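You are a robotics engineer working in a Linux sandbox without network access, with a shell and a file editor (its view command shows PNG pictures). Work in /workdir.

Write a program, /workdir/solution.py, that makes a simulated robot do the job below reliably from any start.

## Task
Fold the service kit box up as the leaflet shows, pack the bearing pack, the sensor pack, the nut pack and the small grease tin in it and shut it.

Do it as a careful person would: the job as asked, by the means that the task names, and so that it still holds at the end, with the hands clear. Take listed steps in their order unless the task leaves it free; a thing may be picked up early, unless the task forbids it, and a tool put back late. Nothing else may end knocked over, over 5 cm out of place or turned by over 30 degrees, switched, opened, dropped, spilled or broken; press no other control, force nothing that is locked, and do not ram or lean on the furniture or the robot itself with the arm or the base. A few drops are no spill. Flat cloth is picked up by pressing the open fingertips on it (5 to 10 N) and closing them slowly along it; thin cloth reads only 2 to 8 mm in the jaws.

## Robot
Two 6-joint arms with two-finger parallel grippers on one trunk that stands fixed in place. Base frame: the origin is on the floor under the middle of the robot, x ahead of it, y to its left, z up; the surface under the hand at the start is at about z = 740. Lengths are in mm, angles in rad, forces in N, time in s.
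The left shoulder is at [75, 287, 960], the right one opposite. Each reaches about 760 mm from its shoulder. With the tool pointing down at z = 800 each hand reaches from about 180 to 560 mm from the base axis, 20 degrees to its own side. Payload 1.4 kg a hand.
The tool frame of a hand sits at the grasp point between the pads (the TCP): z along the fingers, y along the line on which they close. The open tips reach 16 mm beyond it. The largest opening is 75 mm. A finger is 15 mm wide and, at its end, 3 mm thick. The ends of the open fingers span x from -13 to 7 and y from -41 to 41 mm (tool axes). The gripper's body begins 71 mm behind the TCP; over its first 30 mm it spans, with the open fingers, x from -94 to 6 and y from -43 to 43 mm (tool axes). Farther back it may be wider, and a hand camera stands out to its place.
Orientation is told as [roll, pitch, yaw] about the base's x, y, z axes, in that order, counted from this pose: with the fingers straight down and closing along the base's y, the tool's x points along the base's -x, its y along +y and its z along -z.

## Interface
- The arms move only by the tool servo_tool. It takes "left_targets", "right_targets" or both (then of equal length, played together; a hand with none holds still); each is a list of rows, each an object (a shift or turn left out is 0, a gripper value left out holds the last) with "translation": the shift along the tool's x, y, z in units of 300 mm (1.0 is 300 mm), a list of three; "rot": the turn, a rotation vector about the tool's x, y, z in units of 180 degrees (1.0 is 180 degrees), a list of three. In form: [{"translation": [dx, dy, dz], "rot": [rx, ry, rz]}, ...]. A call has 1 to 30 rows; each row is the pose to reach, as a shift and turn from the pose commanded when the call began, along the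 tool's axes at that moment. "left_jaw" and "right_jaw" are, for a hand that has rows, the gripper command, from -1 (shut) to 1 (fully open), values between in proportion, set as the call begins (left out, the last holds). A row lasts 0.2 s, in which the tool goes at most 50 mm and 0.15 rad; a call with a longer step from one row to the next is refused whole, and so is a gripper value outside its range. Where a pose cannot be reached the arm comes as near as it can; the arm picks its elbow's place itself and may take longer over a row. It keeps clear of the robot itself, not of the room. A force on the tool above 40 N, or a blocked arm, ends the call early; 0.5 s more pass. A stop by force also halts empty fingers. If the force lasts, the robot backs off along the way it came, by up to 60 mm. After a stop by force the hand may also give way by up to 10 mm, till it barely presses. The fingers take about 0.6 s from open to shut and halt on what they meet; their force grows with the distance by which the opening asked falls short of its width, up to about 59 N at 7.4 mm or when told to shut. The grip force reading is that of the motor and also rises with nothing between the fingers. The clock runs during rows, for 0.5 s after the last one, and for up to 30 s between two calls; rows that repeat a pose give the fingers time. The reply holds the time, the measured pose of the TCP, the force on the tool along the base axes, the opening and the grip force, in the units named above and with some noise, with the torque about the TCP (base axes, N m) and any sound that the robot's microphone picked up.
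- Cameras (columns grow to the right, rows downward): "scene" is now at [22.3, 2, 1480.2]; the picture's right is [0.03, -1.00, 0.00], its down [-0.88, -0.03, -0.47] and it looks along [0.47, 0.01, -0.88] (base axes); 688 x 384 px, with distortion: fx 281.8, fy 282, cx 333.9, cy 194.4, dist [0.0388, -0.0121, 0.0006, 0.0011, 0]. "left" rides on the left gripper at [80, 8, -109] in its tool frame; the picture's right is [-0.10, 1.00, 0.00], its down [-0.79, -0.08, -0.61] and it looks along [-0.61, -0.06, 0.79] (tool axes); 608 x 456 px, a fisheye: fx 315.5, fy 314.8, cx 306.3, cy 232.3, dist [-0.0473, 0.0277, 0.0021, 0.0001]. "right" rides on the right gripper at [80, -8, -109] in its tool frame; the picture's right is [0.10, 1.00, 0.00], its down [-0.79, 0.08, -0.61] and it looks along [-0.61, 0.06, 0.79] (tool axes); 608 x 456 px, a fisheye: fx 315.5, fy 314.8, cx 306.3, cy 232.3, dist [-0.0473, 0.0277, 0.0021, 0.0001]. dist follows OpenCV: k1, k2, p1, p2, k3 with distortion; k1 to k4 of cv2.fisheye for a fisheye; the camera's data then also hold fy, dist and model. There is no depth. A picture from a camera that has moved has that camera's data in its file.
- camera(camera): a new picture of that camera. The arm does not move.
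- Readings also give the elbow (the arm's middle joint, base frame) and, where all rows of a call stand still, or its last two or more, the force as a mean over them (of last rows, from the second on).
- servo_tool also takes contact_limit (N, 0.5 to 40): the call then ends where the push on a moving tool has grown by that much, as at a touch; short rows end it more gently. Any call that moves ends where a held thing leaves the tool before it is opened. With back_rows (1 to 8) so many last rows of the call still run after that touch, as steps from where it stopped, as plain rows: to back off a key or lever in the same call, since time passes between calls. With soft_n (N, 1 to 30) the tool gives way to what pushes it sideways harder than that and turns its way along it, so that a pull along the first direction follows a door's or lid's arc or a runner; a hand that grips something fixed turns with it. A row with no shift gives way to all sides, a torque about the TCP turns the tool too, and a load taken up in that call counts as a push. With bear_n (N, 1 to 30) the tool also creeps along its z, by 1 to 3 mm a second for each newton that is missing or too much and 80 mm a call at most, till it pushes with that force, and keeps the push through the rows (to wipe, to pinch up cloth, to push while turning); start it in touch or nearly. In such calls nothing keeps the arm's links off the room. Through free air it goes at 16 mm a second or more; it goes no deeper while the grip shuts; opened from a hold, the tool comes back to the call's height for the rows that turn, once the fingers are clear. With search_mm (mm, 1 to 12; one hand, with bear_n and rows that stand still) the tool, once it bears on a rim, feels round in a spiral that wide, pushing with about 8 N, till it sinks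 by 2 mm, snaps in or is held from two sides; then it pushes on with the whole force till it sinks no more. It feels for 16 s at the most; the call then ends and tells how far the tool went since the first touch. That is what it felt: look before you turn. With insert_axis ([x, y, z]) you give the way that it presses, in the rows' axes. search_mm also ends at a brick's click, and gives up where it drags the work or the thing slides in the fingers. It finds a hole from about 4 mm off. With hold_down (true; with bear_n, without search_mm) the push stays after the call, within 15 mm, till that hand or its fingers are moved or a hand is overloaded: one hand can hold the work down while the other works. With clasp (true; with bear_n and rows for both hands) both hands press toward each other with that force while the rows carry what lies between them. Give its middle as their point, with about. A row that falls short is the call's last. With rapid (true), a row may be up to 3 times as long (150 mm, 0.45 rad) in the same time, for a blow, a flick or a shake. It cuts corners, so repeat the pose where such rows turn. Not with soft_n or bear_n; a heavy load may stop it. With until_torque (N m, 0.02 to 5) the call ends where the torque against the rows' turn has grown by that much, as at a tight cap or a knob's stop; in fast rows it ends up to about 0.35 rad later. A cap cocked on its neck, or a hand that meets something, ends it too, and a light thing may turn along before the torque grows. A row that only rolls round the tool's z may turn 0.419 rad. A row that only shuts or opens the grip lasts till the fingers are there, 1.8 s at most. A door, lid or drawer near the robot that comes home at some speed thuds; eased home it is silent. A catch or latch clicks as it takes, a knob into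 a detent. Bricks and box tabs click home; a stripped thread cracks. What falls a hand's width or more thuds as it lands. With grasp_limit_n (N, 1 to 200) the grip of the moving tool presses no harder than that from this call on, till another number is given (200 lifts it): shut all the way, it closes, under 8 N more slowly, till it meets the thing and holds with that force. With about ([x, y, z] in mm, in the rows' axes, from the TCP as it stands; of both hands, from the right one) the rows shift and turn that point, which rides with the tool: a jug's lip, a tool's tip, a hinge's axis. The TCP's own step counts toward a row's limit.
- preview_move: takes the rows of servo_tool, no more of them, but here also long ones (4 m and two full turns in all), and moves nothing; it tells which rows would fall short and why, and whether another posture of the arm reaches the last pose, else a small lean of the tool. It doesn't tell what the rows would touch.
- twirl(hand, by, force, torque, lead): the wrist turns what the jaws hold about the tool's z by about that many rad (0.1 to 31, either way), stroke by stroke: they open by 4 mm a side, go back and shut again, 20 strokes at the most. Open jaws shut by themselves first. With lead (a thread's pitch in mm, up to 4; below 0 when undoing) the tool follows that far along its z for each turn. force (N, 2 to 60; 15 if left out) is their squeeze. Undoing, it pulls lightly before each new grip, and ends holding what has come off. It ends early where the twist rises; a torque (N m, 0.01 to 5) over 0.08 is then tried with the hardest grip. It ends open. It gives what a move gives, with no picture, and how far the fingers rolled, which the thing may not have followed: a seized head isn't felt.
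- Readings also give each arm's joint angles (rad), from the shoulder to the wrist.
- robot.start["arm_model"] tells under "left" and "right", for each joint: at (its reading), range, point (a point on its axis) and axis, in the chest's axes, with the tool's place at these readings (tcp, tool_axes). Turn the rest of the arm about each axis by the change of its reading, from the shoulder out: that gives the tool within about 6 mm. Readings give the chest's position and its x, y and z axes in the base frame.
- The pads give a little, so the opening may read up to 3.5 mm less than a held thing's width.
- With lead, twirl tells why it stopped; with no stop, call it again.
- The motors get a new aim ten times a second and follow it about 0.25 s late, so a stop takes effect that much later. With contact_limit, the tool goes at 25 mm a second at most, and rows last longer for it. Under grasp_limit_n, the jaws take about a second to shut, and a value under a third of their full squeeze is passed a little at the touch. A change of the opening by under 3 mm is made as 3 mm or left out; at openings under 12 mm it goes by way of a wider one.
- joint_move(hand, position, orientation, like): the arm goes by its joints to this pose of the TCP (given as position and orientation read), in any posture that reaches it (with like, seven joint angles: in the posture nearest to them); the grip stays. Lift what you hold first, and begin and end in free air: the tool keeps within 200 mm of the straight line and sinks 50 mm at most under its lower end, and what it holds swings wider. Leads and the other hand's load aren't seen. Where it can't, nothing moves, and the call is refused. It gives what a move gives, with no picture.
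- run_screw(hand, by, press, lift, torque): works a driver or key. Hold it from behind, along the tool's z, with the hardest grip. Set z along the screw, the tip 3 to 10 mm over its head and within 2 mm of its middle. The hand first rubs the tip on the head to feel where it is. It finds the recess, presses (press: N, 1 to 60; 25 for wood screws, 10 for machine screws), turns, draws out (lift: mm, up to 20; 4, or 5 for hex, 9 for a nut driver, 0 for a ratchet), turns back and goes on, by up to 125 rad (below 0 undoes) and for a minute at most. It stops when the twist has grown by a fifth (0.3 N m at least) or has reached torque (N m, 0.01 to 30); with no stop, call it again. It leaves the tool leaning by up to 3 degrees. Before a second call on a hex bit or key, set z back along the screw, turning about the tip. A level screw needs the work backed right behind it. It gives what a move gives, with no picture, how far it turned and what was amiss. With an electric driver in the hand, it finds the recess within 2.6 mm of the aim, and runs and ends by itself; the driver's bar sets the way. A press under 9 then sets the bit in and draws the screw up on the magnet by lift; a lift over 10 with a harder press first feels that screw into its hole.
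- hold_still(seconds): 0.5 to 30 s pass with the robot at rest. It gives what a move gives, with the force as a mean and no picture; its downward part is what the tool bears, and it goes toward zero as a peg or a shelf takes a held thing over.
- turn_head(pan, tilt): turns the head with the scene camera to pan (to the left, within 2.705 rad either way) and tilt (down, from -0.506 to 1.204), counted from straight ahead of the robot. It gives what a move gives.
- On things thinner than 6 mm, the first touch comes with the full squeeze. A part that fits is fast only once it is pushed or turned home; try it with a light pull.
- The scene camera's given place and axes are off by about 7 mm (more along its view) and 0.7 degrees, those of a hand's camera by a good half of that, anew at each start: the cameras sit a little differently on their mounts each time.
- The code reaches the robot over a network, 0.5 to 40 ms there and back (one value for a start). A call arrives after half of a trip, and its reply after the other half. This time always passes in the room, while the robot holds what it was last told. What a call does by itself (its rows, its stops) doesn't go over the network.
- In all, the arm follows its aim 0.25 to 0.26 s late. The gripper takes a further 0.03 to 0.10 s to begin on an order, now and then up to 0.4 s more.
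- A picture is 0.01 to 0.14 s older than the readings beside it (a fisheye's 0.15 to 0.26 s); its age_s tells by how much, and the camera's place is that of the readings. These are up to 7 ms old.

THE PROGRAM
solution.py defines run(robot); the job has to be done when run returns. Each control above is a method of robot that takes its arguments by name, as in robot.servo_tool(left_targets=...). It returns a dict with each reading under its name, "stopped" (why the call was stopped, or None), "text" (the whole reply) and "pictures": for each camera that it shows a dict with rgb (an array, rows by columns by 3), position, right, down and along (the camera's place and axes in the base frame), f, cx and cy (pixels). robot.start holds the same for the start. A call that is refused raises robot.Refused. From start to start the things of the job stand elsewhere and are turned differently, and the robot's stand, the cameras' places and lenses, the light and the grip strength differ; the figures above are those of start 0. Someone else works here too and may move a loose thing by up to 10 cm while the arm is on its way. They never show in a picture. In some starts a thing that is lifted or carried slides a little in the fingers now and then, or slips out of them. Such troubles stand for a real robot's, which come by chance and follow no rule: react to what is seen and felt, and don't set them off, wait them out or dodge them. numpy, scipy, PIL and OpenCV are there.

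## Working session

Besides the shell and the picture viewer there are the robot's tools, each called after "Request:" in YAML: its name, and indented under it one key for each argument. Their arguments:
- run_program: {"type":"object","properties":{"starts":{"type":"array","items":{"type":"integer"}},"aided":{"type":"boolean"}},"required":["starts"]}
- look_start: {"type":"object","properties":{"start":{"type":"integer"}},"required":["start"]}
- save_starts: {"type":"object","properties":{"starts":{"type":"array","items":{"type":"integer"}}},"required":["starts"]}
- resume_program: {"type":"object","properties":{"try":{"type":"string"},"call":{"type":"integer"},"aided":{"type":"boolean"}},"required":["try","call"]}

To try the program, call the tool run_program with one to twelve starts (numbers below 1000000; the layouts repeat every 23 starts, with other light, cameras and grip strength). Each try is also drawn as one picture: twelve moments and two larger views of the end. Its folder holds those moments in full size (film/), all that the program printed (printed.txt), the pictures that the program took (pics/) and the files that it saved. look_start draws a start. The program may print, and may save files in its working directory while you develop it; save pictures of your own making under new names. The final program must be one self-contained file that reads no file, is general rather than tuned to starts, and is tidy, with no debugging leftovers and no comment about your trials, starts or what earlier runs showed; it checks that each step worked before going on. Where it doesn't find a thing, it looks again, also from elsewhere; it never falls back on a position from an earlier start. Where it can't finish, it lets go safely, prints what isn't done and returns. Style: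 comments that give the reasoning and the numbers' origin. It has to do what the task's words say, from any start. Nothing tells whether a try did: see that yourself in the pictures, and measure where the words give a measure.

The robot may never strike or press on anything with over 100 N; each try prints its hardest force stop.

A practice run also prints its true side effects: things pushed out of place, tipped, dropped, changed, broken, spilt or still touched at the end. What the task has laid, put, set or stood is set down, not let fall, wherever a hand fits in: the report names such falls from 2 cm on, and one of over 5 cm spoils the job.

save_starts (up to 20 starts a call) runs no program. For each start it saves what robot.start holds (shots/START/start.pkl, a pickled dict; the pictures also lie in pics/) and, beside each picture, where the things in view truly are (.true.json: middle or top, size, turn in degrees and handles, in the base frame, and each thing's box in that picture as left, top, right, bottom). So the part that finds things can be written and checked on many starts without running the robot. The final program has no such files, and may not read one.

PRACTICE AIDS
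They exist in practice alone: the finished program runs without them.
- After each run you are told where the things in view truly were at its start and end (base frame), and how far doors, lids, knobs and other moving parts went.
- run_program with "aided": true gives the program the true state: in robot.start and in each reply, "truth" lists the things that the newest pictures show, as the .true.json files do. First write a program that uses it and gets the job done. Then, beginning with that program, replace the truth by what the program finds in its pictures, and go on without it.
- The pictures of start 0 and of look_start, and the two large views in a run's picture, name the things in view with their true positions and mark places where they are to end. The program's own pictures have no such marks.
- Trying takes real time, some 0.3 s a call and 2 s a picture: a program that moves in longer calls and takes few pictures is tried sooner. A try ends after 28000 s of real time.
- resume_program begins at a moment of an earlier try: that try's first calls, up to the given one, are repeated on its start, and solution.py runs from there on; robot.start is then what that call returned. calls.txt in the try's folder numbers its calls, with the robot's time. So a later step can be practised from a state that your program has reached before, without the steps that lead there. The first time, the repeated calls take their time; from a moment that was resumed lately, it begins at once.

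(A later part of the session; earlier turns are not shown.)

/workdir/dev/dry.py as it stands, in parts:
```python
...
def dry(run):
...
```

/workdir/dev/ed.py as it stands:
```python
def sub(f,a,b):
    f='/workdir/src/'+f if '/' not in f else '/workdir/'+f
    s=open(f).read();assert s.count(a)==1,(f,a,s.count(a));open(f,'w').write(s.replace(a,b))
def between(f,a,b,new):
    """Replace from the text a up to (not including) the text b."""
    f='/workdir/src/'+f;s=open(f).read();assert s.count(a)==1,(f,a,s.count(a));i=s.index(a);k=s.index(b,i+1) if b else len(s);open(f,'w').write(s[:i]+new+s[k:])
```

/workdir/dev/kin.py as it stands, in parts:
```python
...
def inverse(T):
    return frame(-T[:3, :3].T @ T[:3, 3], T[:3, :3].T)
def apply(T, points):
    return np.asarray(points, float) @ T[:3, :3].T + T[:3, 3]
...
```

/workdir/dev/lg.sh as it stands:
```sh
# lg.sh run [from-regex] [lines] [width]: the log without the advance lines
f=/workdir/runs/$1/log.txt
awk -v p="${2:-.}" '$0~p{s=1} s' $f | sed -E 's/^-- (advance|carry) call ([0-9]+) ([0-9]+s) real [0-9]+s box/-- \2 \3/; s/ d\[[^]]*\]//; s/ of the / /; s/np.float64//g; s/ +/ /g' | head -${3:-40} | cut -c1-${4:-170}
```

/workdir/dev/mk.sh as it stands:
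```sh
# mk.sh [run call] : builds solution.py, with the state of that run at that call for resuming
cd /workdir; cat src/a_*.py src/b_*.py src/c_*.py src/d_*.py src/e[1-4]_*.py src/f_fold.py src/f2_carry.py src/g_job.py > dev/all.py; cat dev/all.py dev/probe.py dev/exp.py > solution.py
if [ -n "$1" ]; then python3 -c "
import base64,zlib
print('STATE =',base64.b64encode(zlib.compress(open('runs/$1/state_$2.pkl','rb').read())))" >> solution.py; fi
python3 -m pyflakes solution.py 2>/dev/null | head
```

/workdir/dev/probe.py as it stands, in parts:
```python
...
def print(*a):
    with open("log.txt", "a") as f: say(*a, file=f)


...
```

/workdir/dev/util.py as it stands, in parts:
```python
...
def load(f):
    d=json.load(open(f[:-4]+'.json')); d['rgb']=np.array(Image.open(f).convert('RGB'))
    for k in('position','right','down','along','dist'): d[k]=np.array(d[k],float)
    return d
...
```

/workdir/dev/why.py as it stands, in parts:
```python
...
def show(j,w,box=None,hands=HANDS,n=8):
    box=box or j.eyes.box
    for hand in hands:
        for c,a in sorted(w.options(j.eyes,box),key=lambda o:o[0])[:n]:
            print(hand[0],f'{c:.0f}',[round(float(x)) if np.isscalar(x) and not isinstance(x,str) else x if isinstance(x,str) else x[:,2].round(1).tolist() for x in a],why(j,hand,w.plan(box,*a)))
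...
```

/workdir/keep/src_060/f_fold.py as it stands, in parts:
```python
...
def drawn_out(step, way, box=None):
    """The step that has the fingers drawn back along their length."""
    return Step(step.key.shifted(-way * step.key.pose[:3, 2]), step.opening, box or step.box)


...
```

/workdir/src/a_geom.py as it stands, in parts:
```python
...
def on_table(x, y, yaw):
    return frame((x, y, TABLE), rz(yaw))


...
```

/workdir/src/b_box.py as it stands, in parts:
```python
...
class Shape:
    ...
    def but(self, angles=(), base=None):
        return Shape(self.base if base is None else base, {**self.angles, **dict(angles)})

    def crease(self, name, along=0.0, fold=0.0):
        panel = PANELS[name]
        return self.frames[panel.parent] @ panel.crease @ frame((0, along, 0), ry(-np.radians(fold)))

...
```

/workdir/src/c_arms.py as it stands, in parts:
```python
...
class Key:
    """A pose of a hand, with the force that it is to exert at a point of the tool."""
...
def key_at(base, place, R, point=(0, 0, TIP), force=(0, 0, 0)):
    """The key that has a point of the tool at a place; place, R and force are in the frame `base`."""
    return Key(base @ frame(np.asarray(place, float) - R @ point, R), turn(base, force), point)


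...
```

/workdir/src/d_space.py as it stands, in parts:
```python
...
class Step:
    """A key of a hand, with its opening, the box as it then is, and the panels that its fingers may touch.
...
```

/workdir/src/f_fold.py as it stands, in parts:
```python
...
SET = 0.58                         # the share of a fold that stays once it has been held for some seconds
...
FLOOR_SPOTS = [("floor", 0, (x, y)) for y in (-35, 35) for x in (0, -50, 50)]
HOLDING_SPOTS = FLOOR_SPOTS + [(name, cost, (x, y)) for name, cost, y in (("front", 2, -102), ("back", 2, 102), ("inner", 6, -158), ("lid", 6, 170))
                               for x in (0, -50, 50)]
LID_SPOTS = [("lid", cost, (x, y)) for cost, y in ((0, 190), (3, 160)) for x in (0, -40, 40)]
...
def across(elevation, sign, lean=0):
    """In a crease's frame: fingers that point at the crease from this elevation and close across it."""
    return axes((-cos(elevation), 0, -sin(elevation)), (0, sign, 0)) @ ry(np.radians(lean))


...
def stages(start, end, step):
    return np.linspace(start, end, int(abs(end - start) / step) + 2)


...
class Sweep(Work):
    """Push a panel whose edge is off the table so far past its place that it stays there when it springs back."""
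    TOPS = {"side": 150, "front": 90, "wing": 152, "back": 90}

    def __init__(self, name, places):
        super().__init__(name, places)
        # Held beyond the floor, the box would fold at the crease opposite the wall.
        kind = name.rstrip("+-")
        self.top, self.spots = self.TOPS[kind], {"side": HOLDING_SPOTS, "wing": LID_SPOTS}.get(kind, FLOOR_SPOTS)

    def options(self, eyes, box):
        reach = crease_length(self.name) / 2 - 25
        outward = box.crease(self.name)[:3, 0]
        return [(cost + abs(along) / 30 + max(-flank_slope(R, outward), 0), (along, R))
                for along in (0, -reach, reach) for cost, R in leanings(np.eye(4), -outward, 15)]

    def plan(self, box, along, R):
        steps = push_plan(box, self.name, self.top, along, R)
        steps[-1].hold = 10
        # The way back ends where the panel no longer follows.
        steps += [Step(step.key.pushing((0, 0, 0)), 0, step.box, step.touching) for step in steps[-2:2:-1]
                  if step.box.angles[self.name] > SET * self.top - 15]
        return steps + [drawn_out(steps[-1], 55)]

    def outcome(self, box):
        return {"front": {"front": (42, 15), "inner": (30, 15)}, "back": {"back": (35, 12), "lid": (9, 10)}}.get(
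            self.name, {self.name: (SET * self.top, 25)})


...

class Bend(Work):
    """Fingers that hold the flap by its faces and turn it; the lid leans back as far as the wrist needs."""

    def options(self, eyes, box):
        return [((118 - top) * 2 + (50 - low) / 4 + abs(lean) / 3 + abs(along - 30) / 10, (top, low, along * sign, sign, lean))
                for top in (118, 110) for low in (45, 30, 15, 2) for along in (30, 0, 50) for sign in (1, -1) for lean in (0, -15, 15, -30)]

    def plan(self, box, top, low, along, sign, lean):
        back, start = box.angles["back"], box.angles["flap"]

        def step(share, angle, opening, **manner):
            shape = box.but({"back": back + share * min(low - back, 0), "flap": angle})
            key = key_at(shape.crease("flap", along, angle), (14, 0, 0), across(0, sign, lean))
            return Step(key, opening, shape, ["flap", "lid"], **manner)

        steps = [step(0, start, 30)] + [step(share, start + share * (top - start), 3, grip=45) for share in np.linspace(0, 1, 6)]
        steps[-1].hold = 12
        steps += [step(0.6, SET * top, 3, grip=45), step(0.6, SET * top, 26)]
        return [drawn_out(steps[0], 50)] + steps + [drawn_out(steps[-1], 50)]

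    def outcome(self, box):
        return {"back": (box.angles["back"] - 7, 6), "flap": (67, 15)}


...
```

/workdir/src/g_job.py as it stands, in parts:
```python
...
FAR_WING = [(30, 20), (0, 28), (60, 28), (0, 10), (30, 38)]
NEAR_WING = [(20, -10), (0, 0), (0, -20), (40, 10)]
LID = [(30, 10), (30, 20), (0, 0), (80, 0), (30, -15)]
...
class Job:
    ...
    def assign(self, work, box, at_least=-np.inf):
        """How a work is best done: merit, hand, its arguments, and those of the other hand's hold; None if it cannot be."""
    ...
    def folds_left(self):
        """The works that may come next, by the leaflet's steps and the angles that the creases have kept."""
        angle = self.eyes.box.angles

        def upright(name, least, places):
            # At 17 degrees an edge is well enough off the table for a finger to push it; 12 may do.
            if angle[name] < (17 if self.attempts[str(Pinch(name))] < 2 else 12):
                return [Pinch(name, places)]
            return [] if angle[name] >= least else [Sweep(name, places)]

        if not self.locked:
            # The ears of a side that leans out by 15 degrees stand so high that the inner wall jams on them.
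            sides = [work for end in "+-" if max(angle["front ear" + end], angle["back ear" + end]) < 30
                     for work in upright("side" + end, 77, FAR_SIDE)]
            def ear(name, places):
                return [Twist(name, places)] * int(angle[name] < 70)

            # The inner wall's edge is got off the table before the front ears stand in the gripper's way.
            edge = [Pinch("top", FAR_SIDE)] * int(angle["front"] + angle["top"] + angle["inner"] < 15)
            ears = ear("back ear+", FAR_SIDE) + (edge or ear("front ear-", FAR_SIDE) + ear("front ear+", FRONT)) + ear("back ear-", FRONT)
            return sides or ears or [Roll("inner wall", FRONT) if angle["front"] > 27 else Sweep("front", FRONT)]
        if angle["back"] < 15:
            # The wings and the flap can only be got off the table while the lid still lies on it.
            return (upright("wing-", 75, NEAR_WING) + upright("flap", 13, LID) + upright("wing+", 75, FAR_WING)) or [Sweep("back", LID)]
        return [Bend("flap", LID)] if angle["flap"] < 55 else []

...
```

```bash
cd /workdir; cat > dev/sm.py <<'EOF'
"""sm.py runs : one line per try with its works and troubles"""
import sys,re,glob
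for run in sorted(sum([glob.glob(f'/workdir/runs/{a}*') for a in sys.argv[1:]],[])):
    out=[]
    for l in open(run+'/log.txt'):
        m=re.match(r'== (\w+) of the ([\w +-]+): (\w)\w+ (-?\d+).*call (\d+)',l)
        if m:
            n=m[2];s=''.join(w[0] for w in n.rstrip('+-').split())+n[len(n.rstrip('+-')):]
            out.append('D' if m[1]=='drag' else f"{m[1][0].upper() if m[1]!='shut' else 'SHUT'}{'fl' if n=='flap' else s}");continue
        m=re.match(r'== (carry|rake) (\w\w)',l)
        if m: out.append(m[1][0]+m[2]);continue
        if l.startswith('STOP'): out.append('<STOP '+''.join(re.findall(r'\d+ N|left the tool|reach|blocked',l)[:1])+'>');continue
        m=re.match(r'[a-z][\w +-]+: (.*)',l)
        if m and not l.startswith(('heard','grasp','roll ','seat','held','in ')) or l.startswith('roll of'): out.append('<'+m[1][-22:]+'>');continue
        if l.startswith(('the ','a ')): out.append('<'+l.strip()[-22:]+'>')
        if 'LOST' in l and out[-1:]!=['LOST']: out.append('LOST')
        if l.startswith('heard') and 'click' not in l: out.append('<'+l.strip()[6:30]+'>')
    print(run.split('/')[-1],' '.join(out),'|',open(run+'/printed.txt').read().split('\n')[0][:60])
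EOF
python3 dev/sm.py 083
```

```text
083_start23 Ps- Ps- Ss- cbe D Ps+ Ss+ Pt Pt Tfe- Tbe+ csm <it is not held> cnu D Tbe- Tfe+ Sf Riw Pfl Pw- Pw- Sw- Sw- D Pw+ Sw+ Sb Bfl LOST <ox is not where it was> Bfl LOST <ox is not where it was> Bfl LOST <ox is not where it was> Bfl LOST <ox is not where it was> Bfl LOST <ox is not where it was> Bfl <s not folded as it was> LOST D Bfl LOST D LOST <ox is not where it was> D LOST <ox is not where it was> LOST D cnu cbe csm cse SHUTl LOST <ox is not where it was> D D D D | FAILED Defeat('the placing for the sweep of the back has not
083_start24 Ps- Ss- cse D Ps+ Ps+ Ss+ Pt Pt Tfe- Tbe+ D Tbe- Tfe+ Sf Riw Pfl Pw- Pw- D Sw- D Pw+ Sw+ Sb Bfl D cnu cbe LOST csm cse SHUTl | DONE
083_start25 Ps- Ps- Ss- cnu csm D Ps+ Ps+ Ss+ <s not folded as it was> Ss+ Pt Tfe- Tbe+ Pt D Tbe- Tfe+ Sf Riw Pfl Pw+ Pw- Pw- Sw- Sw- Sw+ Sw+ Sb Bfl cnu cbe cbe csm D cse LOST <it is not held> cse SHUTl <e left hand is held up> SHUTl <e left hand is held up> SHUTl <e left hand is held up> SHUTl <e left hand is held up> LOST SHUTl <e left hand is held up> SHUTl <e left hand is held up> SHUTl LOST <ox is not where it was> LOST SHUTl <e left hand is held up> SHUTl | FAILED Defeat('the shut of the lid has not worked') 
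083_start26 Ps- Ps- Ss- cnu <STOP left the tool> <it is not held> cnu csm D Ps+ Ps+ Ss+ Pt Tbe- Pt Tfe- Tbe+ cse D Tfe+ Sf D Riw Pfl Pw- Pw- D Pw+ Pw- Pw- Pw- Sw- Pw- Pw- Pw- Sw- Sw+ D Sw+ Sb D Sb <ox is not where it was> Sb Sb Sb <s not folded as it was> Sb Sb Sb | FAILED Defeat('the arms have no way to do the sweep of the b
083_start27 Ps+ <STOP 40 N> <the hand was stopped> Ps+ Ps+ Ps+ Ps+ Ps+ Ps+ Ps+ Ps+ | FAILED Defeat('the pinch of the side+ has not worked') 
083_start28 Ps- Ps- Ss- cse cnu D Ps+ Ss+ Pt Pt Tfe- Tbe+ D Tbe- Tfe+ Sf Riw Pfl Pw- Pw- Sw- D Pw+ Sw+ Sb Bfl cnu LOST cbe LOST csm cse SHUTl LOST <ox is not where it was> | DONE
083_start29 Ps+ Ss+ cnu D Ps- Ss- Pt Tfe- Pt Tbe+ D Tbe- Tfe+ Sf Riw Pfl Pw- Pw- Sw- Sw- D Pw+ Sw+ Sb Bfl Sb cnu D D Bfl <s not folded as it was> cbe csm cse SHUTl <e left hand is held up> SHUTl <s not folded as it was> | FAILED Defeat('the arms have no way to do the bend of the fl
083_start30 Ps- Ps+ Ss+ Ss- Tbe+ <s not folded as it was> Pt <s not folded as it was> Pt Tfe+ Tbe- Tbe+ csm <it is not held> cbe D Tfe- Sf D Riw Pfl Pw+ Pw- Pw- Pw- Sw+ D Pw- Sw- Sb | FAILED Defeat('the arms have no way to do the sweep of the b
083_start31 Ps- Ps- Ss- cnu cse csm D Ps+ Ss+ Pt <STOP > Tfe- Tbe+ cse cbe D Tfe+ Tbe- <s not folded as it was> cnu D Tbe- Sf D Riw Pfl Pw- Pw- Sw- Sw- D Pw+ D Sw+ Sb D Sb | FAILED Defeat('the arms have no way to do the sweep of the b
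083_start32 Ps+ Ps- Ss- Ps+ Ss+ Tbe- Pt Pt Tbe+ D Tfe- D Tfe+ Sf < right hand is held up> Sf < right hand is held up> Sf < right hand is held up> Sf Riw Pfl Pw+ Pw- Pw- Sw- Sw- Sw- Sw- Sw+ Sw+ Sw+ Sb D Sb | FAILED Defeat('the arms have no way to do the sweep of the b
083_start33 Ps- Ps- Ss- Ss- cse cnu csm csm cbe D Ps+ Ps+ Ss+ Tbe- Pt Tfe- Tbe+ D Tfe+ Sf Riw Pfl Pw- Pw- Sw- Sw- D Pw+ Sw+ Sb Bfl cnu cbe csm <STOP left the tool> <it is not held> csm D cse Sb SHUTl | DONE
083_start34 Ps+ Ps+ Ss+ Ss+ cbe cse D Ps- Ss- Pt Pt Pt Tfe- Tbe+ D Tbe- Tfe+ Sf Riw Pfl Pw- Pw- Pw- D Sw- Sw- Sw- LOST Sw- D Pw+ Sw+ Sb Bfl Sb cnu LOST cbe LOST csm cse LOST SHUTl LOST <ox is not where it was> LOST SHUTl LOST <ox is not where it was> LOST D D D D | FAILED Defeat('the placing for the bend of the flap has not 
```

```bash
cd /workdir; sh dev/lg.sh 083_start25 "== sweep of the wing\\\\+" 9; echo ...; sh dev/lg.sh 083_start25 "== shut" 24; echo; sh dev/lg.sh 083_start29 "== shut" 14;  echo; sh dev/lg.sh 083_start28 "== shut" 14
```

```text
== sweep wing+: left 8 [40, [0.1, -0.2, -1.0]] (-40, 160) call 448
 #92 r 1227s 54/54 e[7 1 -0] w+=69?(67)
 #93 l 1227s 82/82 e[6 2 -0] w+=68(67)
-- 477 1227s [405.8 48.5 -10.1]
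== sweep wing+: left 11 [40, [0.1, 0.2, -1.0]] (-40, 160) call 477
 #96 r 1279s 57/57 e[6 1 -0] w+=80?(78)
 #97 l 1279s 101/103 e[6 1 -0] w+=79(78)
-- 502 1279s [405.6 47.9 -10.2]
== sweep back: left 36 [0, [0.1, -0.2, -1.0]] (50, 35) call 502
...
== shut lid: left 35 [1, -12] 0 call 656
shut lid: the left hand is held up
 #126 r 1623s 79/80 e[6 1 0] b=61?(85) l=48?(28) fl=69?(68)
 #127 l 1623s 0/0 e[6 1 0] b=86(85) l=27(28) fl=68(68)
-- 688 1623s [404. -39.6 -9.9]
== shut lid: left 33 [1, 0] 0 call 688
 #128 r 1625s 71/78 e[6 2 0] w+=79?(77)
 #129 l 1633s 39/49 e[6 2 0] b=85(69) l=29?(25) w+=78?(77) w-=94?(92)
shut lid: the left hand is held up
 #130 r 1659s 84/84 e[6 1 0] b=62?(88) l=50?(29) fl=68?(68) w+=22?(76) w-=91?(92)
 #131 l 1659s 0/0 e[6 1 0] b=84(88) l=32(29) fl=66(68) w+=69?(76) w-=91?(92)
 #132 s 1659s 141/142 e[6 2 0] w+=76(76) w-=96(92)
-- 718 1659s [403.5 -39.3 -9.8]
== shut lid: left 38 [1, 0] 0 call 718
 #133 r 1662s 79/83 e[5 2 0] w+=74?(76)
 #134 l 1669s 42/53 e[5 2 0] b=89(71) l=27?(26) w+=75?(76) w-=96?(92)
shut lid: the left hand is held up
 #135 r 1696s 67/67 e[6 1 0] b=62?(88) l=49?(29) fl=69?(68) w+=41?(76) w-=96?(92)
 #136 l 1696s 0/0 e[6 1 0] b=83(88) l=32(29) fl=67(68) w+=65?(76) w-=96?(92)
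 #137 s 1696s 138/139 e[6 1 0] w+=75(76) w-=94(92)
-- 749 1696s [403.8 -39.6 -9.8]
== shut lid: left 38 [1, 0] 0 call 749
 #138 r 1698s 64/65 e[6 2 0] w+=73?(76)
 #139 l 1706s 40/49 e[5 2 0] b=88(71) l=29?(27) w+=73?(76) w-=91?(92)

== shut lid: left 35 [1, -12] 0 call 612
 #117 r 1433s 134/152 e[1 -0 0] b=28(17) fl=55(38)
 #118 l 1441s 30/35 e[0 0 0] l=32(49) fl=55(38)
shut lid: the left hand is held up
 #119 r 1473s 74/76 e[-0 1 0] b=80?(31) l=50?(94) fl=67?(38) be+=89(154) w+=89(100) be-=89(152) w-=92(101)
 #120 l 1473s 0/0 e[-0 1 0] b=15(31) l=89(94) fl=70(38) be+=89(154) w+=89(100) be-=89(152) w-=92(101)
-- 645 1473s [401.8 81.9 0.3]
== shut lid: left 18 [1, 0] 0 call 645
 #121 r 1475s 92/104 e[-1 2 0] b=15(31) fl=69(38) w+=89(100) be-=89(152) w-=92(101)
 #122 l 1485s 8/8 e[-1 2 0] b=15(24) l=89(71) be-=89(97)
 #123 r 1506s 83/83 e[1 -1 -0] l=65?(70) fl=69?(50)
 #124 r 1508s 110/110 e[0 -0 0] l=67(70) fl=108?(50)
shut lid: the box is not folded as it was
 #125 r 1513s 62/62 e[2 -1 0] b=88?(85) l=68?(70) fl=60?(50)

== shut lid: left 24 [1, 12] 0 call 567
in 1353s call 618 l=73 fl=104 | r [-18.1 -63.2 71.8] want [-20. -61.9 73.9] F [ 1.1 -2.8 -0.2] w 0.0 39.3
in 1360s call 625 l=79 fl=102 | r [-19.7 -64. 61.7] want [-20. -63.2 64.2] F [-0.2 -2.2 -0.2] w 0.0 39.3
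in 1366s call 632 l=85 fl=96 | r [-19.9 -65.3 56.1] want [-20. -64.8 57.4] F [-0.1 -2.2 0.2] w 0.0 39.3
 #111 r 1372s 50/78 LOST e[-6 3 -0] fl=90?(90)
shut lid: the box is not where it was
 #112 r 1377s 22/23 e[-5 2 -0] b=75?(87) l=100?(89) fl=70?(90)
 #113 l 1377s 8/11 e[-5 2 -0] b=87(87) l=98(89) fl=72?(90)
 #114 s 1377s 68/69 e[-6 2 0] l=98(89) fl=72?(90)
 #115 l 1382s 71/75 e[-6 2 0] l=98(89) fl=70?(90)
 #116 r 1390s 115/120 e[-6 2 0] l=98(89) fl=70?(90)
 #117 l 1402s 85/86 e[-6 2 0] l=97(89) fl=73?(90)
 #118 r 1415s 110/110 e[-6 3 0] l=97(89) fl=74?(90)
```

```bash
cd /workdir; sh dev/lg.sh 083_start27 . 40 190
```

```text
-- 15 31s [430.8 186.9 12.5]
== pinch side+: left 29 [0, -1, 0, 38] None call 15
STOP stopped in row 5 (left hand): the force on the tool passed its limit at 40 N (the readings are from after the stop); the commanded pose is now the measured one []
pinch side+: the hand was stopped
 #8 l 56s 40/40 e[4 -0 1] s+=2?(4)
 #9 s 56s 127/127 e[3 -1 0] s+=5(4)
-- 27 56s [426.7 186.3 12.3]
== pinch side+: left 21 [0, -1, 0, 33] None call 27
excess 6
held 88s call 37 s+=0 | l [ 78.9 10.8 -15.7] want [86.5 0. 1.5] F [ 3.4 -1.9 11.9] w 0.0 28.7
 #11 l 92s 55/58 e[7 -2 0] s+=2?(4)
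 #12 s 92s 118/118 e[4 -2 -0] s+=4(4)
-- 41 92s [421.5 185.3 11.7]
== pinch side+: left 27 [0, -1, 0, 38] None call 41
excess 6
held 124s call 50 | l [ 73.7 13.8 -16.9] want [86.5 -0. 1.5] F [ 4.3 -0.8 12.5] w 0.0 13.8
 #14 l 128s 54/56 e[6 -1 1] s+=2?(4)
 #15 s 128s 122/122 e[3 -1 0] s+=2(4)
-- 54 128s [415.7 184.2 11.1]
== pinch side+: left 24 [0, -1, 0, 38] None call 54
excess 6
held 161s call 63 | l [ 73.5 14.1 -16.6] want [86.5 -0. 1.5] F [ 3.7 -2.6 13.1] w 0.0 5.1
 #17 l 165s 55/57 e[6 -3 0] s+=2?(4)
 #18 s 165s 120/120 e[4 -2 -0] s+=4(4)
-- 67 165s [410.5 183.2 10.7]
== pinch side+: left 29 [43, 1, 0, 38] None call 67
excess 2
held 202s call 77 | l [ 76.7 50.5 -16. ] want [86.5 43.2 1.5] F [ 6.1 1.7 15.1] w 0.0 39.3
 #20 l 206s 37/37 e[6 1 -0] s+=-1?(4)
 #21 s 206s 108/108 e[3 -1 -0] s+=3(4)
-- 81 206s [402.2 181.1 10.8]
== pinch side+: left 36 [43, 1, 0, 38] None call 81
excess 5
held 240s call 90 | l [ 75.4 48.9 -15.1] want [86.5 43.2 1.5] F [ 4.3 0.5 12.9] w 0.0 5.3
 #23 l 244s 37/38 e[7 1 -0] s+=-1?(4)
 #24 s 244s 108/108 e[4 -0 0] s+=2(4)
-- 94 244s [392.9 178.6 11.2]
== pinch side+: left 36 [43, 1, 0, 33] None call 94
excess 4
held 275s call 103 | l [ 79.4 50.3 -13.3] want [86.5 43.2 1.5] F [ 5. 0.6 14.5] w 0.0 25.9
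```

```bash
cd /workdir; cat > dev/st.py <<'EOF'
"""st.py regex key runs : for each such work, its merit, arguments and the angle afterwards"""
import sys,re,glob
for run in sorted(sum([glob.glob(f'/workdir/runs/{a}*') for a in sys.argv[2:]],[])):
    t=open(run+'/log.txt').read();out=[]
    for b in re.split(r'\n(?=== )',t):
        m=re.match(r'== (\w+) of the ([\w +-]+): (\w)\w+ (-?\d+) (\[.*\]) .*call (\d+)',b)
        if m and re.search(sys.argv[1],b.split('\n')[0]):
            n=m[2];s='fl' if n=='flap' else 'i' if n=='top' else ''.join(w[0] for w in n.rstrip('+-').split())+n[len(n.rstrip('+-')):]
            v=re.findall(r'#.* '+re.escape(s)+r'=(-?\d+)\??(\(-?\d+\))?',b);ex=re.findall(r'excess (\d+)',b)
            out.append(f"{s}{m[3]}{m[4]}{m[5].replace(' ','').replace('0.','.')}{'x'+ex[0] if ex else ''}>{''.join(v[-1]) if v else '?'}")
    print(run[-2:],' '.join(out))
EOF
python3 dev/st.py "sweep of the wing" 083; echo; python3 dev/st.py "sweep of the side" 083; echo;  python3 dev/st.py "pinch" 083
```

```text
23 w-l30[0,[.1,-.2,-1.0]]>25(24) w-l27[0,[.1,-.2,-1.0]]>94(93) w+l24[40,[-.0,-.5,-.9]]>89(89)
24 w-l31[-40,[.3,.0,-1.0]]>95(94) w+l31[40,[-.1,-.2,-1.0]]>92(92)
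25 w-l33[-40,[.3,.0,-1.0]]>58(59) w-l32[-40,[.3,.0,-1.0]]>92(92) w+l8[40,[.1,-.2,-1.0]]>68(67) w+l11[40,[.1,.2,-1.0]]>79(78)
26 w-l33[-40,[.3,.0,-1.0]]x1>10(10) w-l27[0,[.1,-.2,-1.0]]>91(92) w+l6[-40,[.1,-.2,-1.0]]>22(22) w+l27[0,[-.1,-.2,-1.0]]>91(92)
27 
28 w-l33[-40,[.3,.0,-1.0]]>91(92) w+l28[40,[-.1,-.2,-1.0]]>91(91)
29 w-l32[-40,[.3,.0,-1.0]]>58(58) w-l21[-40,[.3,.0,-1.0]]>93(93) w+l31[0,[-.1,-.2,-1.0]]>90(91)
30 w+l9[40,[.3,.0,-1.0]]>89(88) w-l9[-40,[-.1,-.2,-1.0]]>96(95)
31 w-l14[-40,[.0,.0,-1.0]]>64(64) w-l21[-40,[.1,-.2,-1.0]]>95(94) w+l19[40,[.1,-.2,-1.0]]>93(95)
32 w-l30[0,[.1,-.2,-1.0]]>22(20) w-l24[0,[.1,-.2,-1.0]]>59(59) w-l26[-40,[.1,-.2,-1.0]]>67(66) w-l29[-40,[.3,.0,-1.0]]>90(90) w+l11[0,[.0,.0,-1.0]]>69(68) w+l18[40,[.0,.0,-1.0]]>68(68) w+l14[0,[.1,-.2,-1.0]]>89(88)
33 w-l28[0,[.4,-.3,-.9]]>46(47) w-l28[0,[.4,-.3,-.9]]>88(90) w+l31[0,[-.1,-.2,-1.0]]>91(88)
34 w-l33[-40,[.3,.0,-1.0]]>19(19) w-l25[-40,[.3,.0,-1.0]]>19(19) w-l24[-40,[.2,-.4,-.9]]>19(22) w-l31[0,[.1,-.2,-1.0]]>90(94) w+l31[0,[-.1,-.2,-1.0]]>89(90)

23 s-l25[48,[.0,.0,-1.0]]>83(84) s+l15[48,[.2,-.4,-.9]]>80(82)
24 s-l-2[-48,[-.3,.0,-1.0]]>80(82) s+l29[48,[-.0,-.5,-.9]]>80(81)
25 s-l36[0,[.1,-.2,-1.0]]>85(88) s+l30[48,[.0,.0,-1.0]]>? s+l28[48,[-.0,-.5,-.9]]>82(83)
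26 s-l36[0,[.3,.0,-1.0]]>80(86) s+l29[48,[-.0,-.5,-.9]]>80(81)
27 
28 s-l33[-48,[.1,-.2,-1.0]]>83(87) s+l9[48,[.2,-.4,-.9]]>81(81)
29 s+r29[-48,[.0,.5,-.9]]>80(83) s-l26[48,[.0,.0,-1.0]]>83(84)
30 s+l37[0,[.3,.0,-1.0]]>86(90) s-l9[0,[.3,.0,-1.0]]>82(81)
31 s-l11[48,[.0,.0,-1.0]]>84(86) s+l10[48,[.2,-.4,-.9]]>82(82)
32 s-l31[48,[.1,.2,-1.0]]>83(84) s+l16[48,[.1,-.2,-1.0]]>80(80)
33 s-l40[0,[.3,.0,-1.0]]>50(52) s-l37[-48,[.3,.0,-1.0]]>83(85) s+l29[48,[-.0,-.5,-.9]]>79(81)
34 s+l24[48,[.0,.0,-1.0]]>64(62) s+l29[0,[-.1,-.2,-1.0]]>83(82) s-l24[48,[.1,-.2,-1.0]]>82(83)

23 s-l21[-43,-1,0,33]x6>17(17) s-l22[-43,-1,0,28]x6>26(26) s+l28[43,1,-15,38]x0>19(20) ir33[-60,-1,0,33]x0>11(4) ir28[-60,-1,0,38]>24(18) fll39[52,1,0,38]>22(21) w-l14[0,-1,0,28]x4>7(7) w-l12[-35,-1,0,33]x2>18(19) w+l40[0,1,0,38]x0>21(21)
24 s-l1[-43,-1,0,33]x3>17(17) s+l10[43,1,-15,38]>17(17) s+l11[43,1,-15,38]x1>30(32) ir37[-60,-1,0,38]x0>11(5) ir31[-60,-1,0,38]>30(20) fll41[0,1,0,38]x1>20(20) w-l20[0,1,0,33]x3>16(17) w-l23[0,1,0,28]x5>24(25) w+l43[35,1,0,38]x0>21(21)
25 s-l11[0,-1,0,23]x5>13(11) s-l8[0,-1,0,28]x5>21(21) s+l41[43,1,0,38]x0>8(8) s+l38[43,1,0,38]>23(26) ir28[-60,-1,0,33]>16(13) ir20[0,-1,-15,38]x1>29(28) fll43[0,1,0,38]x0>20(20) w+l31[-35,-1,0,38]>21(21) w-l14[-35,-1,0,28]x4>14(15) w-l17[-35,-1,0,23]x5>20(21)
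26 s-l15[43,1,0,28]x1>12(12) s-l12[43,1,0,28]x3>21(20) s+l23[43,1,-15,38]>15(18) s+l23[43,1,-15,38]>30(34) ir24[-60,-1,0,28]>11(6) ir23[0,-1,-15,38]>25(21) fll39[52,1,0,38]>20(22) w-l10[0,-1,0,23]x2>0(0) w-l6[-35,-1,0,23]>1(0) w+l32[35,1,0,38]>21(20) w-l16[0,-1,0,33]x2>-1(-1) w-l14[0,-1,0,28]x2>11(12) w-l19[0,1,0,23]x4>18(18) w-l15[-35,-1,0,23]x2>7(7) w-l11[0,-1,0,28]x1>9(10) w-l17[0,1,0,28]x6>20(21)
27 s+l29[0,-1,0,38]>5(4) s+l21[0,-1,0,33]x6>4(4) s+l27[0,-1,0,38]x6>2(4) s+l24[0,-1,0,38]x6>4(4) s+l29[43,1,0,38]x2>3(4) s+l36[43,1,0,38]x5>2(4) s+l36[43,1,0,33]x4>2(4) s+l43[0,1,0,38]x5>5(4) s+l37[0,1,0,38]>?
28 s-l17[-43,-1,0,33]x4>10(10) s-l22[0,1,0,28]x5>21(21) s+l32[43,1,0,38]>17(18) ir33[-60,-1,0,33]>13(9) ir22[-60,-1,0,33]>20(18) fll41[52,1,0,38]>21(21) w-l17[0,-1,0,28]x1>14(15) w-l17[0,-1,0,23]x2>21(22) w+l45[0,1,0,38]>20(21)
29 s+l32[0,1,0,38]>20(19) s-l25[0,-1,0,38]>18(18) ir28[-60,-1,0,28]x0>18(6) ir22[0,-1,-15,38]>32(20) fll42[52,1,0,38]>20(21) w-l27[0,1,0,33]x1>16(17) w-l28[0,1,0,28]x3>21(22) w+l45[0,1,0,38]>20(20)
30 s-l18[-43,1,0,38]x1>17(18) s+l18[43,1,0,33]x5>18(16) il32[60,1,0,38]>? il20[60,1,0,38]>22(17) fll44[0,1,0,38]>21(21) w+l34[0,1,0,38]x0>21(22) w-l22[35,1,0,33]x8>-1(0) w-l10[35,1,0,28]x8>-1(0) w-l10[35,1,0,33]x9>0(0) w-l19[-35,-1,0,38]x7>21(21)
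31 s-l16[0,-1,0,33]x6>16(16) s-l22[0,-1,0,28]x8>25(25) s+l17[43,1,-15,38]x0>20(20) ir37[-60,-1,0,38]x1>22(16) fll34[52,1,0,38]x3>22(21) w-l18[0,1,0,33]x9>16(18) w-l18[0,1,0,33]x9>28(31) w+l21[35,-1,0,38]x3>21(21)
32 s+l13[43,-1,0,38]>8(8) s-l17[-43,-1,0,33]x1>18(18) s+l11[43,-1,0,38]x0>24(26) il28[-60,-1,0,38]>11(18) il26[-60,-1,0,38]>32(34) fll44[0,1,0,38]>21(21) w+l28[0,-1,0,38]x0>23(24) w-l24[-35,-1,0,33]x0>0(0) w-l20[-35,-1,0,33]x1>13(14)
33 s-l14[43,1,0,23]x1>8(9) s-l17[0,1,0,23]x1>16(17) s+l23[0,1,-15,38]>8(11) s+l21[0,1,-15,38]>23(28) ir22[0,-1,-15,38]>19(18) fll39[52,1,0,38]>20(19) w-l13[0,-1,0,23]>11(11) w-l13[0,-1,0,23]x0>18(19) w+l44[0,1,0,38]>21(20)
34 s+l45[0,1,0,38]>8(5) s+l34[0,1,0,38]x0>23(22) s-l29[-43,-1,0,38]x2>20(21) ir28[-60,-1,0,28]>10(8) ir21[-60,-1,0,28]>8(16) ir17[-60,-1,0,28]>16(24) fll40[52,1,0,38]x1>20(20) w-l17[0,-1,0,28]x3>14(14) w-l20[-35,-1,0,23]x4>11(12) w-l20[0,1,0,23]x2>18(18) w+l45[0,1,0,38]>21(21)
```

```bash
cd /workdir/dev; export OMP_NUM_THREADS=1 OPENBLAS_NUM_THREADS=1; cat > _e.py <<'EOF'
from ed import *
sub('f_fold.py','''class Bend(Work):''','''class Lift(Work):
    """Fingers that hold a wing by its faces raise the back wall with the lid. Pushed from below, the lid's hinge might fold instead."""
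    # The pull tips the tray unless it is held down near the back wall.
    spots = [("floor", cost + abs(x) / 10, (x, y)) for cost, y in ((0, 30), (6, 0)) for x in (0, -30, 30)]

    def options(self, eyes, box):
        return [(80 - top + abs(lean - 35) / 5, (end, sign, lean, top))
                for end in (-1, 1) for sign in (1, -1) for lean in (5, 20, 35, 48) for top in (80, 70, 60)]

    def plan(self, box, end, sign, lean, top):
        wing, start = "wing" + "+-"[end < 0], box.angles["back"]

        def step(angle, opening, pull=0, **manner):
            shape = box.but({"back": angle})
            key = key_at(shape.crease(wing, -end * (10 + lean / 4), box.angles[wing]), (20, 0, 0), across(0, sign, -end * sign * lean))
            # A force whose line goes through the hinge folds the back wall's crease alone.
            hinge = shape.crease("lid", -end * 87)
            return Step(Key(key.pose, pull * hinge[:3, 2], apply(inverse(key.pose), hinge[:3, 3])), opening, shape, [wing], **manner)

        steps = [step(start, 30, exact=True), step(start, 3, grip=45)] + [step(angle, 3, 3, grip=45, spin=15) for angle in stages(start, top, 15)[1:]]
        steps[-1].hold = 12
        steps += [step(angle, 3, grip=45, spin=15) for angle in stages(top, SET * top, 15)[1:]] + [step(SET * top, 26)]
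        return [drawn_out(steps[0], 50)] + steps + [drawn_out(steps[-1], 55)]

    def outcome(self, box):
        return {"back": (40, 12), "lid": (box.angles["lid"] + 4, 15)}


class Bend(Work):''')
sub('f_fold.py','''"wing": 152, "back": 90}''','''"wing": 152}''')
sub('f_fold.py','''        self.top, self.spots = self.TOPS[kind], {"side": HOLDING_SPOTS, "wing": LID_SPOTS}.get(kind, FLOOR_SPOTS)''','''        self.top, self.spots = self.TOPS[kind], {"side": HOLDING_SPOTS, "front": FLOOR_SPOTS, "wing": LID_SPOTS}[kind]''')
sub('f_fold.py','''        return {"front": {"front": (42, 15), "inner": (30, 15)}, "back": {"back": (35, 12), "lid": (9, 10)}}.get(
            self.name, {self.name: (SET * self.top, 25)})''','''        return {"front": (42, 15), "inner": (30, 15)} if self.name == "front" else {self.name: (SET * self.top, 25)}''')
sub('g_job.py','''            return (upright("wing-", 75, NEAR_WING) + upright("flap", 13, LID) + upright("wing+", 75, FAR_WING)) or [Sweep("back", LID)]''',
'''            # A wing that leans out by more than 5 degrees would land on its side wall.
            return (upright("wing-", 85, NEAR_WING) + upright("flap", 13, LID) + upright("wing+", 85, FAR_WING)) or [Lift("back", LID)]''')
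sub('dev/dry.py',"""'Bend':""","""'Lift':lambda w:{'back':45,'lid':3},'Bend':""")
EOF
python3 _e.py; sh mk.sh; cat > t2.py <<'EOF'
from why import *
j=load('083_start24',431);e=j.eyes
for i in e.items.values(): i.pose=None
e.to_leaflet[:]=1000;e.from_edge[:]=1000
for place in [(405,30,20),(445,30,20),(450,0,0),(445,-20,-10),(405,50,-10),(370,30,20),(477,52,10)]:
    box=e.box.but({},on_table(place[0],place[1],np.radians(place[2])));t=time.time()
    c=j.assign(Lift('back'),box);d=j.assign(Bend('flap'),box.but({'back':45,'lid':3}))
    print(place,c and (round(c[0]),c[1],c[2],c[3][0],c[3][1][:,2].round(1)),d and (round(d[0]),d[2]),round(time.time()-t))
show(j,Lift('back'),e.box,['left'],16)
EOF
python3 t2.py | sed 's/np.[a-z0-9]*//g'
```

```text
(405, 30, 20) (7, 'left', (1, 1, 48, 60), (-30, 30), array([ 0.4,  0.2, -0.9])) (28, (118, 15, 30, 1, 0)) 5
(445, 30, 20) (-9, 'left', (1, 1, 48, 60), (-30, 30), array([ 0.4,  0.2, -0.9])) (33, (118, 2, 30, 1, 0)) 10
(450, 0, 0) None (34, (118, 15, 50, 1, 0)) 8
(445, -20, -10) None (34, (118, 30, 30, 1, -15)) 10
(405, 50, -10) (14, 'left', (1, -1, 35, 60), (0, 30), array([ 0.2,  0.4, -0.9])) (34, (118, 30, 30, 1, -15)) 6
(370, 30, 20) (9, 'left', (1, 1, 48, 60), (0, 30), array([ 0.2,  0.4, -0.9])) (20, (118, 15, 0, 1, 0)) 4
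(477, 52, 10) None (34, (118, 15, 50, 1, 0)) 7
l 0 [-1, 1, 35, 80] reach -90@(8, 'q6') clear -18@(0, 'self')
l 0 [-1, -1, 35, 80] reach -48@(8, 'q4') clear -8@(0, 'self')
l 0 [1, 1, 35, 80] reach -112@(8, 'q4') clear 13@(1, 'box')
l 0 [1, -1, 35, 80] reach -78@(8, 'q4') clear 12@(3, 'box')
l 3 [-1, 1, 48, 80] reach -84@(8, 'q6') clear -40@(0, 'self')
l 3 [-1, -1, 48, 80] reach -13@(8, 'q4') clear -14@(0, 'self')
l 3 [1, 1, 48, 80] reach -68@(8, 'q4') clear 6@(9, 'box')
l 3 [1, -1, 48, 80] reach -46@(8, 'q6') clear -14@(1, 'box')
l 3 [-1, 1, 20, 80] reach -97@(8, 'q6') clear -27@(0, 'self')
l 3 [-1, -1, 20, 80] reach -103@(8, 'q4') clear 3@(0, 'self')
l 3 [1, 1, 20, 80] reach -159@(8, 'q4') clear 14@(1, 'box')
l 3 [1, -1, 20, 80] reach -136@(8, 'q4') clear 14@(1, 'box')
l 6 [-1, 1, 5, 80] reach -127@(8, 'q4') clear 99@()
l 6 [-1, -1, 5, 80] reach -139@(8, 'q4') clear 15@(1, 'box')
l 6 [1, 1, 5, 80] reach -199@(8, 'q4') clear 15@(1, 'box')
l 6 [1, -1, 5, 80] reach -187@(8, 'q4') clear 15@(1, 'box')
```

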